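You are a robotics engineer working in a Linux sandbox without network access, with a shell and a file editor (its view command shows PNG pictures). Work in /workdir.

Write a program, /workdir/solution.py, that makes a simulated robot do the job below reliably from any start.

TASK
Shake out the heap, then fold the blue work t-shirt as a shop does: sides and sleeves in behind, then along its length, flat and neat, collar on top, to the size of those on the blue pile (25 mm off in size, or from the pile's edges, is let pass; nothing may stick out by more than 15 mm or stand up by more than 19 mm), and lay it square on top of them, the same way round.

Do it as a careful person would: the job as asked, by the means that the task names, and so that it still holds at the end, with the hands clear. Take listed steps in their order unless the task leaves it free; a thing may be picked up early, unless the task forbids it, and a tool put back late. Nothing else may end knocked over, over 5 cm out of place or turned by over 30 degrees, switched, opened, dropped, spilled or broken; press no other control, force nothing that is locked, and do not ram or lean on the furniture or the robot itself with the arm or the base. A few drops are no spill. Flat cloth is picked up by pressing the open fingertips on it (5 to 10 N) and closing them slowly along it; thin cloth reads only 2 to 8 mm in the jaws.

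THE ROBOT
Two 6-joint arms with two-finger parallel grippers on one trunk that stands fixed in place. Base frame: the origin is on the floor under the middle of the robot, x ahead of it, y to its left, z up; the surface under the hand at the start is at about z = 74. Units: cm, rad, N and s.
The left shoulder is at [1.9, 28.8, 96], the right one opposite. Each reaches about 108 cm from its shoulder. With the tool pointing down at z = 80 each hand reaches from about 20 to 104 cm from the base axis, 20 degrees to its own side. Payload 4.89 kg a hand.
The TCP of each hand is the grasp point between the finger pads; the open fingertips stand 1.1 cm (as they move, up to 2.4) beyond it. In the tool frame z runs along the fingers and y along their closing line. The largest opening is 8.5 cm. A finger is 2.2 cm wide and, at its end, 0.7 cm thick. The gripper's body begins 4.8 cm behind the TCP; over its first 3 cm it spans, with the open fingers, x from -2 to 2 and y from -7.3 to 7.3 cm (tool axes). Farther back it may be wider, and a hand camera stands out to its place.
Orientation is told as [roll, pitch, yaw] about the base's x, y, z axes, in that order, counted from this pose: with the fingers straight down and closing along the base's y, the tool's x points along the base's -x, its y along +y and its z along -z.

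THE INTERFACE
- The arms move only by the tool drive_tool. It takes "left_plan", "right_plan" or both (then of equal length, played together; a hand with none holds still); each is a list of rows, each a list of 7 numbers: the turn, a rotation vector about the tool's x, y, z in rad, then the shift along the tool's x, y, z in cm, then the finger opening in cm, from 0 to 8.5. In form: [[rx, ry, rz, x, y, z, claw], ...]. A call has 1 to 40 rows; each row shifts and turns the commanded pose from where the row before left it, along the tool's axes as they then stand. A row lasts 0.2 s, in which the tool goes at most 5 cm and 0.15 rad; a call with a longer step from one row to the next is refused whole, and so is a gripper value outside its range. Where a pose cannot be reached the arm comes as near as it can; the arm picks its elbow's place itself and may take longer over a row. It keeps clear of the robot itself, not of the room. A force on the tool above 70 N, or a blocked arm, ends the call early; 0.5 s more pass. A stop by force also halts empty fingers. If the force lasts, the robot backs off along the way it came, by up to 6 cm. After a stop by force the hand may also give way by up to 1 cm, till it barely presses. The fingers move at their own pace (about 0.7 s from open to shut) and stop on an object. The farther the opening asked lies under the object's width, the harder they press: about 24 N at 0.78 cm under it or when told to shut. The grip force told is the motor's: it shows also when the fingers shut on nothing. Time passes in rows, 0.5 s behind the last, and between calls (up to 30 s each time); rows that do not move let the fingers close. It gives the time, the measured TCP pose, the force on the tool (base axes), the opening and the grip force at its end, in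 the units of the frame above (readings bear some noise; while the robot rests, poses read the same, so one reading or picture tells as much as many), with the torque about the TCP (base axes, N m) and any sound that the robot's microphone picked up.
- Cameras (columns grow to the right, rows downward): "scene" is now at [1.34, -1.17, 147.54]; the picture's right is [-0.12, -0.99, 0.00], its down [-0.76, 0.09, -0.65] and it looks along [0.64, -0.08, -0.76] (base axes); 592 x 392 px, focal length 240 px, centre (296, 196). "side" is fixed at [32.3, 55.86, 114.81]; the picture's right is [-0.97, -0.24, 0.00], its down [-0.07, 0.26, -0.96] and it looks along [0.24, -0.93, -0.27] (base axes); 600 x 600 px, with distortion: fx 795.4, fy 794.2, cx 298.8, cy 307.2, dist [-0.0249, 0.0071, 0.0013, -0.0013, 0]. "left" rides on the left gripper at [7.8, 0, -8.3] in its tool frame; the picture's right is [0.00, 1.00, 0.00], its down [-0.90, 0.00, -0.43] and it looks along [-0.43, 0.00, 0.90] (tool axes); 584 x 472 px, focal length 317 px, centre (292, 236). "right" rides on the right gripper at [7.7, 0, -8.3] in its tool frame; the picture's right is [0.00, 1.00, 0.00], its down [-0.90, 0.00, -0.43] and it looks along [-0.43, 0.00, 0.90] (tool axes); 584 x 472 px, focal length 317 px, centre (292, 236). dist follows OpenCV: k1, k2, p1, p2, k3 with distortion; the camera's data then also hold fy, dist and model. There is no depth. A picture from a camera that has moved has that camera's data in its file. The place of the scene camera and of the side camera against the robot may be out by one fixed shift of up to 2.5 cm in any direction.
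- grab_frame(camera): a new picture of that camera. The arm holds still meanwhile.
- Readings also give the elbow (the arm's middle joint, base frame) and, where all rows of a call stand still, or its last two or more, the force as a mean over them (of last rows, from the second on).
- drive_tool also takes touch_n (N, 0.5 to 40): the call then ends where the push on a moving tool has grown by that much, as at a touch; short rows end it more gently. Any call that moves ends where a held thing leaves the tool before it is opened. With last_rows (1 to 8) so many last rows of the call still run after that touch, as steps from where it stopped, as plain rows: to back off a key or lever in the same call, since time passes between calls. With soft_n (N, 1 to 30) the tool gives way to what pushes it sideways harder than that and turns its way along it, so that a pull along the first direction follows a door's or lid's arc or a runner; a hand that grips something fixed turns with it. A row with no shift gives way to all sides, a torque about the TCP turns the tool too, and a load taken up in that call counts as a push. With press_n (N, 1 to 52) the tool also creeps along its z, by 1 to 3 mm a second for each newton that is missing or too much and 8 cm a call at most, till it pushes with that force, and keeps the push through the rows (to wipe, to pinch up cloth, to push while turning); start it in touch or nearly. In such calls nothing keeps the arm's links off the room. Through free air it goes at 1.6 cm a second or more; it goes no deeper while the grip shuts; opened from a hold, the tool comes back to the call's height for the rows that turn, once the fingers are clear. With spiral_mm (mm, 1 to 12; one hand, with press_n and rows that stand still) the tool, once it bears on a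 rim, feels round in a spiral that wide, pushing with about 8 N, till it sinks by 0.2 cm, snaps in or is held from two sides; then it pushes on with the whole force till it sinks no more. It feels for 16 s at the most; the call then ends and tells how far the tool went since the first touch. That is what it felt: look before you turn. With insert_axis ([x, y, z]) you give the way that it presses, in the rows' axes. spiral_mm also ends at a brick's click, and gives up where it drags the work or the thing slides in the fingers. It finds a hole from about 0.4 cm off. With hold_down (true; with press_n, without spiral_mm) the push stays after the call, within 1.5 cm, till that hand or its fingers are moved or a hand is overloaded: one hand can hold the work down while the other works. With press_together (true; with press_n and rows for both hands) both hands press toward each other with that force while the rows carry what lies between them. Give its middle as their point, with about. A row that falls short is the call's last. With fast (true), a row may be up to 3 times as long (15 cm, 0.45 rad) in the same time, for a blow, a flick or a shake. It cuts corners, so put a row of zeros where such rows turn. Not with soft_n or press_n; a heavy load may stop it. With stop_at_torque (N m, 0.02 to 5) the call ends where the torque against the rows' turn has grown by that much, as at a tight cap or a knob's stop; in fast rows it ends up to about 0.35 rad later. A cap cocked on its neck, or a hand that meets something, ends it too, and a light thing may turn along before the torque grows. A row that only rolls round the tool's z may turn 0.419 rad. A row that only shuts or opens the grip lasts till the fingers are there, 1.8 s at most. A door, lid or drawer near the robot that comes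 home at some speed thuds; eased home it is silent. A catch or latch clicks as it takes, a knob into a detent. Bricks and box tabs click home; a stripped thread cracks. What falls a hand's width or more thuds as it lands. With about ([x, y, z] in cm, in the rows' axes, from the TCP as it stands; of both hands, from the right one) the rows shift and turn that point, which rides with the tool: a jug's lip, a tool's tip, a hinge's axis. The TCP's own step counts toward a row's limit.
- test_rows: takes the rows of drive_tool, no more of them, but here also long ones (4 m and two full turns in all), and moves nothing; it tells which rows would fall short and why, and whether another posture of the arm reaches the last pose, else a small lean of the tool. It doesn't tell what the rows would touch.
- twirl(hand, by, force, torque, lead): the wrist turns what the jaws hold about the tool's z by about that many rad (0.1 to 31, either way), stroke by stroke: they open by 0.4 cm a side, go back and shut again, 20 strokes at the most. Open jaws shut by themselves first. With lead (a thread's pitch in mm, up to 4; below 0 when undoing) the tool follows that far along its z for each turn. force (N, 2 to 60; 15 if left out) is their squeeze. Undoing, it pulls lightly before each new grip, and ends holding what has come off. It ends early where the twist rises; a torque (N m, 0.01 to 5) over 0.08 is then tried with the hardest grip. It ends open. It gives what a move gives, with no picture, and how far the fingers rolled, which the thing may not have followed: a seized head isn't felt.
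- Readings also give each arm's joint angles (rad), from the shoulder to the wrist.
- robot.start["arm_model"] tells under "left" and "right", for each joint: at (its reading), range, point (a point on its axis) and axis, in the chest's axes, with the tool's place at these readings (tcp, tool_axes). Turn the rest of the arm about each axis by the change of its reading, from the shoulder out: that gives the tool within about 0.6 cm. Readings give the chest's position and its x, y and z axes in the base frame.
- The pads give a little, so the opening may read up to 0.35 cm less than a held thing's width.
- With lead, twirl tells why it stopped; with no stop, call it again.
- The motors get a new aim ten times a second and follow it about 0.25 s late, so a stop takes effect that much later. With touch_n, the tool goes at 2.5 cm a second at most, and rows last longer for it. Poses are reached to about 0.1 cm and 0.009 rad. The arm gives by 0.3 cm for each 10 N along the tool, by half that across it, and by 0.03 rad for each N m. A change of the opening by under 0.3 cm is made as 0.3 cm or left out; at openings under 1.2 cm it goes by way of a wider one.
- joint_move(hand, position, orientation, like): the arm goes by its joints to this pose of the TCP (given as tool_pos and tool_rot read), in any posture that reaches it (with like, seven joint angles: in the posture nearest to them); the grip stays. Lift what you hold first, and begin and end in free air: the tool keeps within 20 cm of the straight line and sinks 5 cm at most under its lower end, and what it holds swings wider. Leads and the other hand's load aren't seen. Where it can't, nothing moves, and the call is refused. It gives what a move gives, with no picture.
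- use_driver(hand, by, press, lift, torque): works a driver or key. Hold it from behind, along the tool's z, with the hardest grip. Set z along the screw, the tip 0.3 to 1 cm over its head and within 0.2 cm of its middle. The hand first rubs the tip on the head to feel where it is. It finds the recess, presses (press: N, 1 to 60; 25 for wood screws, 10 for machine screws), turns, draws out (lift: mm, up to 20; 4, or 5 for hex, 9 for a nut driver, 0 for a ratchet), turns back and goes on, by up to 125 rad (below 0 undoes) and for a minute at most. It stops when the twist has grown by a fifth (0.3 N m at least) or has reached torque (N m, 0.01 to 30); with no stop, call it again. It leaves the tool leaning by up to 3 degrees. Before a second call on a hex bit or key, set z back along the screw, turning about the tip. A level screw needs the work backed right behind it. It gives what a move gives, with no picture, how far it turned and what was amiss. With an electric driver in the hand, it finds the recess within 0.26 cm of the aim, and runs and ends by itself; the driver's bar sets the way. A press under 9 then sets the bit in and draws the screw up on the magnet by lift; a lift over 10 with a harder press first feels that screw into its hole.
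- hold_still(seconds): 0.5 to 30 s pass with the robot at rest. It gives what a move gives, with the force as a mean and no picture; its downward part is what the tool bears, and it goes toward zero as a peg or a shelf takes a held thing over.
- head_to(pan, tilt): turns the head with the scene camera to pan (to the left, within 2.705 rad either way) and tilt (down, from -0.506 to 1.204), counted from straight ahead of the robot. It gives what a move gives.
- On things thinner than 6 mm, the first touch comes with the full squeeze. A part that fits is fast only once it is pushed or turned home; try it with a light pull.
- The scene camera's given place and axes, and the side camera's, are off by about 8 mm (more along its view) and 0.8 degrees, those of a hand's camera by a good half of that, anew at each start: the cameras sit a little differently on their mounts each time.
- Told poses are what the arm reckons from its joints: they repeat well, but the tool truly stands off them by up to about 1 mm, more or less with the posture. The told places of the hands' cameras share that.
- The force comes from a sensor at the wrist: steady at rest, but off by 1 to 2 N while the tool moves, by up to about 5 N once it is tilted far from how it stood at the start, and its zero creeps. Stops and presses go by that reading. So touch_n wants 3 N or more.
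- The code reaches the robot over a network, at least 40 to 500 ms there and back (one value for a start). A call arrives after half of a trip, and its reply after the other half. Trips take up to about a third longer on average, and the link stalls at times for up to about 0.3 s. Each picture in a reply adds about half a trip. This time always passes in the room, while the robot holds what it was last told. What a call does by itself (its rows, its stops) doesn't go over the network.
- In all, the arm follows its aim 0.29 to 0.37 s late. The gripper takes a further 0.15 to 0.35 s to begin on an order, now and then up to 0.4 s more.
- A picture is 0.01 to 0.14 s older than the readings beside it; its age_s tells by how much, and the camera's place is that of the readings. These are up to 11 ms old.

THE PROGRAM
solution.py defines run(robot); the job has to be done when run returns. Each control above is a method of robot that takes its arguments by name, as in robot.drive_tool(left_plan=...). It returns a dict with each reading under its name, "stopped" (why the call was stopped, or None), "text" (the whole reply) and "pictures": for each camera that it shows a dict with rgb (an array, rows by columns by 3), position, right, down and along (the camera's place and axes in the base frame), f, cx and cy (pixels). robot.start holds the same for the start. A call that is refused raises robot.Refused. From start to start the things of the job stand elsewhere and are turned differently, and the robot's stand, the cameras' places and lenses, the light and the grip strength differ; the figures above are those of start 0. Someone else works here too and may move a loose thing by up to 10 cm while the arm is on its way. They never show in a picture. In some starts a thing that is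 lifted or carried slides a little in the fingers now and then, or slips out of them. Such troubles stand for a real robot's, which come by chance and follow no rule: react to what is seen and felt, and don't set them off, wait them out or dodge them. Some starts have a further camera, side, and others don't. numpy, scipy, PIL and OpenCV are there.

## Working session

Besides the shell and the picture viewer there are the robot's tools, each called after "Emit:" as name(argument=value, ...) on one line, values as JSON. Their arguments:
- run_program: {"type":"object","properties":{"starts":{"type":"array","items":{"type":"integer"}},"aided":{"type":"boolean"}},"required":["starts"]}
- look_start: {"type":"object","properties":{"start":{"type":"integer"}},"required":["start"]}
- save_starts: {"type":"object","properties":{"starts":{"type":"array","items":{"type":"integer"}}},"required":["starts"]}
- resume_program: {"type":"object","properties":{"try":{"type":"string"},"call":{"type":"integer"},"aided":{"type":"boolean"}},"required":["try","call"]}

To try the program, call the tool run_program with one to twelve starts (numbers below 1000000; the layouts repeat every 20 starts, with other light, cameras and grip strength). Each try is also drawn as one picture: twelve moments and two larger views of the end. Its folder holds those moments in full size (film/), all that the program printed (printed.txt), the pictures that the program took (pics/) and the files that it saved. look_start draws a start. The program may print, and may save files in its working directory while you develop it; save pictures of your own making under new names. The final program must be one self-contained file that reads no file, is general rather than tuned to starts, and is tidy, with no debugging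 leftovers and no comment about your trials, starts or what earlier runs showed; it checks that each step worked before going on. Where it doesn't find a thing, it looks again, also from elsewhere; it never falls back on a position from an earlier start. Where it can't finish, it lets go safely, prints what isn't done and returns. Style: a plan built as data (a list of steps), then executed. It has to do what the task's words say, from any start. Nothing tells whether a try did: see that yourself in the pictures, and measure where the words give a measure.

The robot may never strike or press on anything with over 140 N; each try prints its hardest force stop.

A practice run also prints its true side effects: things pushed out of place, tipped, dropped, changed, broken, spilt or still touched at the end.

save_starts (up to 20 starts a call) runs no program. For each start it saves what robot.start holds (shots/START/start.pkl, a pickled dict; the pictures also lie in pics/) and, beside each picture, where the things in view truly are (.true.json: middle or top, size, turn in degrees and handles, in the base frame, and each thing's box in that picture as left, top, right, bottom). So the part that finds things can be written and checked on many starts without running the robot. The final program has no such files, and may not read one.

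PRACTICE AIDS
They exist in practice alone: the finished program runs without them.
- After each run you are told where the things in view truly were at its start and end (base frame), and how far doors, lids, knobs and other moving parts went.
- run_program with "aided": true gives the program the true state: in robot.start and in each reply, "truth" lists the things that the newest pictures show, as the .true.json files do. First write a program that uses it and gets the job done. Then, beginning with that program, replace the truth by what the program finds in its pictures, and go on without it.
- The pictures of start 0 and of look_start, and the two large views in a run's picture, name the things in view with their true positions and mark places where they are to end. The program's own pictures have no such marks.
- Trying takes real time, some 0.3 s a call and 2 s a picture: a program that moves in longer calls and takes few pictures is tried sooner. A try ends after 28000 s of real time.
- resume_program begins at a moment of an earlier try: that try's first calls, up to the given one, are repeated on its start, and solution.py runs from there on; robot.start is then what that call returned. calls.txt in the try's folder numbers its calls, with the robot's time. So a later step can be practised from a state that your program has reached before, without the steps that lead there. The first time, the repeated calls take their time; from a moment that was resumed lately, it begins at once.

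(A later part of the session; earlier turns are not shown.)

```bash
cd /workdir; for k in 0 2 9; do echo "== $k"; awk '/STEP shake_out/{f=1} f' runs/014_start$k/log.txt | cut -c1-210 | head -75 | tail -52; done
```

```text
== 0
#50 t=66.5 dt=2.1 n=5 r=32 |[58.0,21.0,112.0] w=0.32 F=[-1,0,0] |[65.7,-28.2,94.4] w=8.52 F=[0,0,0] 
#51 pic right [111.9,[[59.6,21.9,109.8],[55.0,21.4,74.2],[59.2,-27.7,76.8],[62.6,8.3,74.1]],[60.0,-15.8,74.3],0.22]
  pinch (right) (([58.6,-26.0],0.02))
#52 t=68.2 dt=1.7 n=4 r=27 |[58.0,20.9,112.0] w=0.32 F=[0,0,0] |[58.6,-26.0,76.9] w=4.52 F=[0,0,0] 
#53 t=71.1 dt=2.9 n=8 r=68 |[58.0,20.9,112.0] w=0.32 F=[0,1,-1] |[58.7,-25.9,76.8] w=0.44 F=[1,2,7] 
#54 t=74.2 dt=3.1 n=10 r=81 |[46.1,25.7,150.0] w=0.32 F=[0,0,-2] |[46.2,-29.3,149.7] w=0.4 F=[-1,0,-1] 
#55 t=79.5 dt=5.3 n=14 r=94 |[46.1,36.1,150.0] w=0.32 F=[0,-4,-1] |[46.2,-39.8,149.7] w=0.44 F=[0,3,-1] stopped in row 13 (right hand): the force on the tool changed by as much as was asked; the
#56 t=82.7 dt=3.2 n=12 r=88 |[46.1,35.4,150.0] w=0.32 F=[-1,-3,-1] |[46.0,-39.3,150.0] w=0.44 F=[0,2,-1] 
#57 pic scene [151.6,[[48.3,34.2,148.9],[45.0,5.6,119.6],[46.1,-38.1,150.1],[47.3,4.9,102.7]],[46.1,-28.1,120.1],0.11]
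  hangs 45.75
  hang (45.75,False) 74.68 print False
#58 t=88.9 dt=6.2 n=23 r=222 |[84.7,32.8,89.6] w=4.48 F=[0,0,0] |[84.5,-42.1,89.5] w=4.56 F=[0,-1,0] 
#59 t=92.0 dt=3.1 n=7 r=16 |[38.0,46.0,132.2] w=4.08 F=[0,0,0] |[38.1,-38.2,132.1] w=4.04 F=[0,0,0] 
STEP take_hem None
#60 t=94.1 dt=2.1 n=6 r=3 |[58.6,-9.0,115.7] w=8.52 F=[0,0,0] |[38.0,-38.0,132.0] w=4.04 F=[0,0,0] 
#61 pic left [77.8,[[89.4,31.2,74.3],[59.1,2.7,75.2],[86.6,-45.3,76.3],[41.4,4.7,74.3]],[57.0,-29.3,74.3],0.64]
#62 t=95.3 dt=1.2 n=2 r=1 |[62.8,-8.9,120.2] w=8.52 F=[0,-1,-2] |[37.9,-37.9,132.0] w=4.04 F=[0,-1,0] 
  pairs ((2.21,[[51.0,-24.8],[87.2,-47.0]]),(2.02,[[41.5,7.0],[87.2,-47.0]]),(1.95,[[41.5,7.0],[88.5,-44.5]]))
  pinch (left,right) (([52.2,-24.0],-2.13),([87.1,-45.7],1.01))
#64 t=98.7 dt=3.4 n=14 r=4 |[52.3,-22.7,88.2] w=4.0 F=[0,0,0] |[87.2,-45.4,88.1] w=4.04 F=[1,-1,0]  left hand out of reach, approached as far as the arm can: row 11 (row 11: the arm would meet the other arm; sh
SETBACK take_hem the left hand fell short of its aim
#65 t=101.4 dt=2.7 n=9 r=4 |[38.0,46.2,131.6] w=4.0 F=[0,0,0] |[37.8,-37.6,131.8] w=4.04 F=[0,0,0] 
#66 t=103.0 dt=1.6 n=2 r=3 |[38.0,46.2,131.6] w=4.52 F=[0,0,0] |[37.8,-37.7,131.8] w=4.56 F=[0,0,0] 
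#67 t=105.5 dt=2.5 n=1 r=4 |[38.0,46.0,131.9] w=4.0 F=[0,0,0] |[38.0,-38.0,131.9] w=4.04 F=[0,0,0] 
STEP shake_out None
#68 t=107.8 dt=2.3 n=6 r=3 |[58.6,-9.0,116.2] w=8.52 F=[0,1,1] |[37.9,-38.0,132.0] w=4.04 F=[0,0,0] 
#70 t=109.0 dt=1.2 n=2 r=2 |[62.8,-9.0,120.1] w=8.52 F=[0,0,-1] |[38.0,-37.9,132.0] w=4.04 F=[0,0,0] 
#72 t=111.3 dt=2.3 n=6 r=3 |[96.3,31.6,94.6] w=8.52 F=[0,0,-1] |[38.0,-37.9,132.0] w=4.04 F=[0,0,0] 
SETBACK shake_out the shirt is not to be seen
#74 t=113.8 dt=2.5 n=8 r=4 |[38.1,46.0,132.0] w=4.0 F=[0,0,1] |[38.0,-38.0,132.0] w=4.04 F=[0,0,0] 
#75 t=115.3 dt=1.5 n=2 r=3 |[38.1,46.0,132.1] w=4.52 F=[0,0,0] |[38.0,-38.0,132.0] w=4.56 F=[0,0,0] 
#76 t=117.0 dt=1.7 n=1 r=2 |[38.0,46.0,132.0] w=4.0 F=[0,0,0] |[38.0,-38.0,132.0] w=4.04 F=[0,0,0] 
STEP shake_out None
#77 t=119.0 dt=2.0 n=6 r=3 |[58.3,-9.1,116.1] w=8.52 F=[0,0,0] |[38.0,-38.0,131.9] w=4.04 F=[0,0,0] 
#79 t=120.2 dt=1.2 n=2 r=2 |[62.9,-8.9,120.2] w=8.52 F=[-1,-1,-1] |[38.0,-37.9,132.0] w=4.04 F=[0,0,0] 
#81 t=122.4 dt=2.2 n=6 r=3 |[96.0,31.6,94.8] w=8.52 F=[0,0,-1] |[38.0,-37.9,132.0] w=4.04 F=[0,0,-1] 
SETBACK shake_out the shirt is not to be seen
#83 t=125.0 dt=2.6 n=8 r=4 |[38.1,45.9,131.9] w=4.0 F=[0,0,0] |[38.0,-38.0,132.0] w=4.04 F=[0,0,0] 
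#84 t=126.5 dt=1.5 n=2 r=2 |[38.1,45.9,131.9] w=4.52 F=[0,0,0] |[38.0,-38.0,132.0] w=4.56 F=[0,0,0] 
#85 t=128.2 dt=1.7 n=1 r=2 |[38.0,46.1,132.1] w=4.0 F=[0,0,0] |[38.0,-38.0,132.0] w=4.04 F=[0,0,0] 
STEP shake_out None
#86 t=131.1 dt=2.9 n=6 r=5 |[58.4,-9.1,116.2] w=8.52 F=[0,0,0] |[38.0,-38.0,132.0] w=4.04 F=[0,0,0] 
#88 t=132.3 dt=1.2 n=2 r=2 |[62.7,-9.1,120.2] w=8.52 F=[0,-1,0] |[38.0,-38.0,132.0] w=4.04 F=[0,0,-1] 
#90 t=135.3 dt=3.0 n=6 r=4 |[96.4,31.3,94.4] w=8.52 F=[0,0,0] |[38.0,-38.0,132.0] w=4.04 F=[0,-1,0] 
SETBACK shake_out the shirt is not to be seen
#92 t=137.9 dt=2.6 n=8 r=4 |[38.0,45.8,131.9] w=4.0 F=[0,-1,0] |[38.0,-38.0,132.0] w=4.04 F=[0,0,0] 
#93 t=140.4 dt=2.5 n=2 r=3 |[38.0,46.1,131.9] w=4.48 F=[0,-1,0] |[38.0,-38.0,132.0] w=4.56 F=[0,0,0] 
#94 t=142.1 dt=1.7 n=1 r=2 |[38.0,46.0,132.0] w=4.0 F=[0,-1,0] |[38.0,-38.0,132.0] w=4.04 F=[0,0,0] 
STEP shake_out None
#95 t=144.0 dt=1.9 n=6 r=3 |[58.4,-9.0,115.8] w=8.52 F=[0,0,1] |[38.0,-38.1,132.0] w=4.08 F=[0,0,0] 
#97 t=145.4 dt=1.4 n=2 r=2 |[62.9,-8.9,120.2] w=8.52 F=[0,0,-1] |[38.0,-38.0,132.0] w=4.08 F=[0,0,0] 
#99 t=148.4 dt=3.0 n=6 r=4 |[96.5,31.3,94.7] w=8.52 F=[0,0,0] |[38.0,-38.0,131.9] w=4.08 F=[0,0,0] 
== 2
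#50 t=91.7 dt=3.0 n=4 r=41 |[58.0,21.0,110.3] w=0.27 F=[0,-2,0] |[54.1,-31.6,94.4] w=8.48 F=[1,-1,0] 
#51 pic right [109.2,[[58.1,20.3,107.7],[59.2,17.1,74.2],[48.7,-31.8,75.0],[59.6,10.4,74.1]],[55.6,-17.2,74.6],0.29]
  pinch (right) (([47.9,-30.1],-0.21))
#52 t=94.2 dt=2.5 n=4 r=31 |[58.0,21.0,110.3] w=0.27 F=[0,-1,-1] |[47.9,-30.1,76.8] w=4.49 F=[0,0,0] 
#53 t=101.5 dt=7.3 n=8 r=156 |[58.0,21.0,110.3] w=0.27 F=[0,-1,-1] |[48.0,-30.1,76.7] w=0.41 F=[2,-1,5] 
#54 t=104.9 dt=3.4 n=11 r=94 |[45.9,27.7,149.9] w=0.27 F=[0,-2,-1] |[46.2,-31.4,149.8] w=0.36 F=[0,0,-1] 
#55 t=110.0 dt=5.1 n=12 r=87 |[45.9,37.0,149.8] w=0.27 F=[0,-4,0] |[46.2,-40.8,149.7] w=0.36 F=[0,2,0] stopped in row 11 (left hand): the force on the tool changed by as much as was asked; the 
#56 t=113.5 dt=3.5 n=12 r=63 |[45.9,36.3,150.1] w=0.27 F=[0,-4,0] |[46.0,-40.3,149.9] w=0.36 F=[0,1,-1] 
#57 pic scene [149.4,[[47.1,35.9,147.5],[44.1,4.7,118.4],[46.5,-39.3,148.3],[48.2,11.1,102.0]],[48.1,-23.7,115.3],0.13]
  hangs 44.0
  hang (44.0,False) 76.58 print False
#58 t=119.7 dt=6.2 n=23 r=204 |[84.3,34.7,80.6] w=2.96 F=[-1,-1,3] |[84.1,-42.1,77.8] w=4.52 F=[0,0,0] stopped in row 21 (left hand): the force on the tool passed its limit at 70 N (the reading
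SETBACK shake_out stopped in row 21 (left hand): the force on the tool passed its limit at 70 N (the readings are from after the stop); the commanded pose is now the measured one
#59 t=123.2 dt=3.5 n=8 r=53 |[38.0,45.8,131.8] w=4.05 F=[0,-1,0] |[38.2,-38.0,132.0] w=4.05 F=[0,0,0] 
#60 t=125.8 dt=2.6 n=2 r=4 |[38.0,45.8,131.8] w=4.52 F=[0,-1,0] |[38.1,-38.0,132.0] w=4.52 F=[0,0,0] 
#61 t=127.7 dt=1.9 n=1 r=2 |[38.0,46.0,132.0] w=4.05 F=[0,0,0] |[38.0,-38.0,132.0] w=4.05 F=[1,0,0] 
STEP shake_out None
#62 t=130.0 dt=2.3 n=6 r=3 |[58.3,-9.2,116.0] w=8.52 F=[0,-1,-1] |[38.0,-38.1,132.0] w=4.05 F=[1,0,0] 
#63 pic left [80.4,[[80.1,35.2,78.1],[59.7,3.0,76.1],[86.4,-41.7,74.5],[43.4,9.1,74.3]],[55.9,-25.3,74.2],0.62]
#64 t=132.0 dt=2.0 n=2 r=2 |[62.8,-8.8,120.3] w=8.52 F=[0,-2,0] |[37.9,-37.9,132.0] w=4.05 F=[1,0,0] 
#66 t=134.8 dt=2.8 n=6 r=4 |[89.2,45.7,94.7] w=8.52 F=[-1,-1,0] |[38.0,-37.9,132.0] w=4.05 F=[0,-2,0] 
  pinch (left) (([81.3,48.8],-0.18))
#68 t=137.2 dt=2.4 n=4 r=12 |[81.5,48.6,80.1] w=4.52 F=[-1,-1,1] |[37.9,-37.9,132.0] w=4.05 F=[0,-1,0] stopped in row 4 (left hand): the force on the tool passed its limit at 70 N (the readings
SETBACK shake_out stopped in row 4 (left hand): the force on the tool passed its limit at 70 N (the readings are from after the stop); the commanded pose is now the measured one
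#69 t=139.6 dt=2.4 n=7 r=23 |[38.1,45.8,132.0] w=4.0 F=[-1,0,-1] |[38.1,-37.9,132.0] w=4.05 F=[1,0,0] 
#70 t=141.2 dt=1.6 n=2 r=2 |[38.1,45.7,132.1] w=4.52 F=[0,-1,0] |[38.0,-37.9,132.0] w=4.52 F=[1,0,0] 
#71 t=143.0 dt=1.8 n=1 r=3 |[38.0,46.0,132.0] w=4.0 F=[0,-1,1] |[38.0,-38.0,132.0] w=4.05 F=[1,0,-1] 
STEP shake_out None
#72 t=146.1 dt=3.1 n=6 r=4 |[58.7,-8.9,116.2] w=8.48 F=[0,0,-1] |[38.0,-38.0,132.0] w=4.05 F=[0,0,-1] 
#73 pic left [80.6,[[81.2,34.5,78.1],[59.7,3.0,76.1],[86.4,-41.7,74.5],[43.4,9.1,74.3]],[55.9,-25.3,74.2],0.62]
#74 t=149.0 dt=2.9 n=2 r=3 |[62.7,-9.1,120.1] w=8.48 F=[0,-1,0] |[38.0,-38.0,132.0] w=4.05 F=[0,-1,0] 
#76 t=152.9 dt=3.9 n=7 r=5 |[89.4,45.7,94.6] w=8.48 F=[0,0,0] |[38.0,-38.0,132.0] w=4.05 F=[1,0,-1] 
  pinch (left) (([81.3,49.0],-0.18))
#78 t=155.4 dt=2.5 n=5 r=12 |[81.3,48.8,80.1] w=4.49 F=[-1,-2,0] |[37.9,-38.0,132.0] w=4.05 F=[0,-1,0] stopped in row 5 (left hand): the force on the tool passed its limit at 70 N (the readings
SETBACK shake_out stopped in row 5 (left hand): the force on the tool passed its limit at 70 N (the readings are from after the stop); the commanded pose is now the measured one
#79 t=157.9 dt=2.5 n=7 r=22 |[37.9,45.8,131.9] w=4.0 F=[0,-2,0] |[38.2,-38.0,132.0] w=4.05 F=[0,0,0] 
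#80 t=160.4 dt=2.5 n=2 r=3 |[37.9,46.1,131.8] w=4.49 F=[0,-1,1] |[38.2,-38.0,132.0] w=4.52 F=[0,-1,0] 
#81 t=162.2 dt=1.8 n=1 r=2 |[38.0,46.0,132.0] w=4.0 F=[0,0,0] |[37.9,-38.0,132.0] w=4.05 F=[0,0,-1] 
STEP shake_out None
#82 t=165.3 dt=3.1 n=6 r=5 |[58.4,-9.0,116.1] w=8.52 F=[-1,-1,0] |[38.0,-38.0,132.0] w=4.05 F=[1,0,0] 
#83 pic left [80.5,[[81.1,33.9,78.1],[59.7,3.0,76.1],[86.4,-41.7,74.5],[43.4,9.1,74.3]],[55.9,-25.3,74.2],0.62]
#84 t=167.4 dt=2.1 n=2 r=3 |[62.8,-9.0,120.1] w=8.52 F=[1,-1,0] |[38.0,-38.0,132.0] w=4.05 F=[0,-1,0] 
#86 t=171.6 dt=4.2 n=7 r=6 |[89.4,45.6,94.5] w=8.52 F=[0,-1,0] |[38.0,-38.0,132.0] w=4.05 F=[0,0,-1] 
  pinch (left) (([81.3,49.0],-0.18))
#88 t=174.1 dt=2.5 n=5 r=14 |[81.3,49.0,80.0] w=4.52 F=[-2,0,3] |[38.0,-38.0,132.0] w=4.05 F=[0,-1,0] stopped in row 5 (left hand): the force on the tool passed its limit at 70 N (the readings
SETBACK shake_out stopped in row 5 (left hand): the force on the tool passed its limit at 70 N (the readings are from after the stop); the commanded pose is now the measured one
#89 t=176.5 dt=2.4 n=7 r=16 |[38.2,45.9,132.1] w=4.05 F=[0,-2,0] |[38.1,-38.0,131.9] w=4.05 F=[1,0,-1] 
#90 t=178.2 dt=1.7 n=2 r=2 |[38.2,45.9,132.1] w=4.52 F=[0,-1,0] |[38.0,-38.0,131.9] w=4.52 F=[1,0,0] 
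#91 t=180.1 dt=1.9 n=1 r=2 |[38.0,46.0,132.0] w=4.05 F=[0,0,-1] |[38.0,-38.0,132.0] w=4.05 F=[1,-1,0] 
STEP shake_out None
#92 t=182.4 dt=2.3 n=6 r=3 |[58.5,-9.0,115.8] w=8.52 F=[0,-1,-1] |[38.0,-38.0,132.0] w=4.05 F=[1,-1,0] 
#93 pic left [80.7,[[80.6,33.6,78.3],[59.7,3.0,76.1],[86.4,-41.7,74.5],[43.4,9.1,74.3]],[55.9,-25.3,74.2],0.63]
== 9
#50 t=73.9 dt=2.7 n=5 r=43 |[58.1,20.8,111.9] w=0.36 F=[1,-2,-1] |[56.6,-20.2,94.4] w=8.51 F=[0,1,0] 
#51 pic right [110.9,[[52.8,-22.7,74.6],[43.4,3.6,74.3],[56.8,20.6,109.3],[60.2,-14.0,74.1]],[58.7,14.8,74.2],0.2]
  pinch (right) (([51.7,-21.2],-0.15))
#52 t=76.4 dt=2.5 n=4 r=46 |[58.1,20.8,111.9] w=0.36 F=[1,-1,-1] |[51.6,-21.2,76.9] w=4.52 F=[0,0,0] 
#53 t=79.1 dt=2.7 n=8 r=58 |[58.1,20.8,111.9] w=0.36 F=[1,-1,-1] |[51.8,-21.1,76.7] w=0.23 F=[0,1,7] 
#54 t=82.1 dt=3.0 n=11 r=82 |[46.1,23.9,150.0] w=0.36 F=[0,0,-1] |[45.6,-27.5,149.7] w=0.23 F=[0,0,-1] 
#55 t=88.9 dt=6.8 n=15 r=149 |[46.1,38.1,149.9] w=0.36 F=[1,-4,-1] |[45.6,-41.9,149.7] w=0.23 F=[0,3,-1] stopped in row 15 (left hand): the force on the tool changed by as much as was asked; the 
#56 t=92.1 dt=3.2 n=12 r=68 |[46.0,37.4,150.0] w=0.36 F=[0,-3,0] |[46.0,-41.4,150.0] w=0.23 F=[0,2,-1] 
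#57 pic scene [149.0,[[46.4,-41.1,148.5],[44.6,-6.8,119.3],[47.4,38.8,147.6],[47.7,-14.3,100.6]],[47.5,21.0,113.6],0.11]
  hangs 47.75
  hang (47.75,False) 78.83 print False
#58 t=103.4 dt=11.3 n=23 r=299 |[86.7,36.7,89.6] w=4.52 F=[0,0,0] |[86.8,-41.9,89.6] w=4.48 F=[0,0,0] 
#59 t=106.3 dt=2.9 n=7 r=6 |[38.1,46.2,132.2] w=4.03 F=[0,0,0] |[38.1,-37.7,132.2] w=4.0 F=[0,0,0] 
STEP take_hem None
#60 t=109.1 dt=2.8 n=6 r=4 |[58.3,-9.0,115.9] w=8.48 F=[0,0,0] |[38.0,-38.0,132.0] w=4.0 F=[0,0,0] 
#61 pic left [80.1,[[90.5,-41.0,74.5],[62.5,-9.1,75.9],[85.5,37.7,78.6],[44.8,-16.7,74.3]],[57.5,18.0,75.1],0.64]
#62 t=111.2 dt=2.1 n=2 r=3 |[62.8,-9.0,120.0] w=8.48 F=[0,0,0] |[38.0,-38.0,132.0] w=4.0 F=[0,0,0] 
  pairs ((1.91,[[85.0,45.2],[45.0,-17.8]]),(1.91,[[91.8,42.2],[45.0,-17.8]]),(1.84,[[80.8,42.5],[45.0,-17.8]]))
  pinch (left,right) (([84.7,43.9],-0.56),([46.4,-17.7],2.58))
#64 t=114.7 dt=3.5 n=13 r=18 |[84.7,44.3,80.1] w=4.0 F=[0,0,1] |[46.6,-17.7,79.9] w=4.0 F=[0,0,0] stopped in row 13 (left hand): the force on the tool passed its limit at 70 N (the reading
SETBACK take_hem stopped in row 13 (left hand): the force on the tool passed its limit at 70 N (the readings are from after the stop); the commanded pose is now the measured one
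#65 t=117.3 dt=2.6 n=9 r=17 |[37.8,45.7,131.8] w=4.0 F=[1,0,0] |[37.9,-38.0,132.0] w=4.0 F=[0,0,0] 
#66 t=119.7 dt=2.4 n=2 r=4 |[37.9,45.8,131.8] w=4.52 F=[0,0,0] |[37.9,-38.0,132.0] w=4.48 F=[0,0,0] 
#67 t=122.1 dt=2.4 n=1 r=3 |[37.9,46.1,132.0] w=4.0 F=[0,0,0] |[38.0,-38.0,132.0] w=4.0 F=[0,0,0] 
STEP shake_out None
#68 t=124.9 dt=2.8 n=6 r=4 |[58.6,-8.9,116.1] w=8.48 F=[1,0,0] |[38.0,-37.9,131.9] w=4.0 F=[0,0,0] 
#69 pic left [79.8,[[90.5,-41.0,74.5],[62.5,-9.1,75.9],[85.7,37.6,78.7],[44.8,-16.7,74.2]],[57.5,18.0,75.1],0.65]
#70 t=126.9 dt=2.0 n=2 r=3 |[62.8,-9.1,120.0] w=8.48 F=[0,0,0] |[38.0,-38.0,132.0] w=4.0 F=[0,0,0] 
#72 t=129.4 dt=2.5 n=7 r=3 |[91.6,45.5,94.3] w=8.48 F=[1,1,0] |[38.0,-38.1,132.1] w=4.0 F=[0,0,0] 
  pinch (left) (([80.0,54.0],-0.15))
#74 t=131.3 dt=1.9 n=6 r=15 |[80.0,53.9,80.3] w=4.48 F=[0,2,1] |[37.9,-38.1,132.1] w=4.0 F=[0,-1,0] stopped in row 6 (left hand): the force on the tool passed its limit at 70 N (the readings
SETBACK shake_out stopped in row 6 (left hand): the force on the tool passed its limit at 70 N (the readings are from after the stop); the commanded pose is now the measured one
#75 t=134.3 dt=3.0 n=7 r=23 |[38.1,46.0,132.0] w=4.0 F=[0,0,0] |[38.1,-37.9,131.9] w=4.0 F=[0,0,0] 
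#76 t=136.6 dt=2.3 n=2 r=4 |[38.0,46.1,132.0] w=4.48 F=[1,0,0] |[38.1,-37.9,131.9] w=4.48 F=[0,0,0] 
#77 t=138.2 dt=1.6 n=1 r=2 |[38.0,46.0,132.0] w=4.0 F=[0,0,0] |[38.0,-38.0,132.0] w=4.0 F=[0,0,0] 
STEP shake_out None
#78 t=140.9 dt=2.7 n=6 r=4 |[58.7,-8.9,116.3] w=8.51 F=[0,0,0] |[38.0,-38.0,132.0] w=4.0 F=[0,0,0] 
#79 pic left [79.6,[[90.6,-41.0,74.5],[62.5,-9.0,75.9],[84.9,36.8,78.8],[44.8,-16.7,74.3]],[57.2,18.0,75.1],0.64]
#80 t=143.0 dt=2.1 n=2 r=3 |[62.8,-9.1,120.0] w=8.51 F=[0,0,0] |[38.0,-38.0,132.0] w=4.0 F=[0,0,0] 
#82 t=145.2 dt=2.2 n=6 r=3 |[38.0,45.9,132.2] w=4.0 F=[0,0,0] |[38.0,-38.0,132.0] w=4.0 F=[0,0,0] 
#83 t=147.3 dt=2.1 n=7 r=3 |[37.9,45.9,132.2] w=4.0 F=[0,0,0] |[97.6,-40.8,94.7] w=8.51 F=[0,0,0] 
SETBACK shake_out the shirt is not to be seen
#85 t=150.6 dt=3.3 n=8 r=5 |[38.1,46.0,132.0] w=4.0 F=[0,0,0] |[37.8,-38.3,131.3] w=4.0 F=[0,0,0] 
#86 t=152.9 dt=2.3 n=2 r=4 |[38.1,46.0,132.0] w=4.52 F=[1,0,1] |[37.6,-38.2,131.2] w=4.52 F=[0,0,0] 
#87 t=154.5 dt=1.6 n=1 r=2 |[38.0,46.0,132.0] w=4.0 F=[1,0,0] |[38.0,-38.0,132.1] w=4.0 F=[0,0,0] 
STEP shake_out None
#88 t=157.2 dt=2.7 n=6 r=4 |[58.6,-8.8,116.1] w=8.51 F=[1,0,0] |[38.1,-38.0,132.0] w=4.0 F=[0,0,0] 
#90 t=158.4 dt=1.2 n=2 r=2 |[62.8,-9.0,120.2] w=8.51 F=[1,0,-1] |[38.0,-38.0,132.0] w=4.0 F=[0,0,0] 
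#92 t=160.8 dt=2.4 n=7 r=4 |[91.8,46.0,94.4] w=8.51 F=[1,1,0] |[38.0,-37.9,132.0] w=4.0 F=[0,0,0] 
  pinch (left) (([80.3,53.8],-0.14))
#94 t=162.7 dt=1.9 n=6 r=15 |[80.2,53.6,80.3] w=4.52 F=[0,1,1] |[37.9,-38.0,132.0] w=4.0 F=[0,0,0] stopped in row 6 (left hand): the force on the tool passed its limit at 70 N (the readings
SETBACK shake_out stopped in row 6 (left hand): the force on the tool passed its limit at 70 N (the readings are from after the stop); the commanded pose is now the measured one
```

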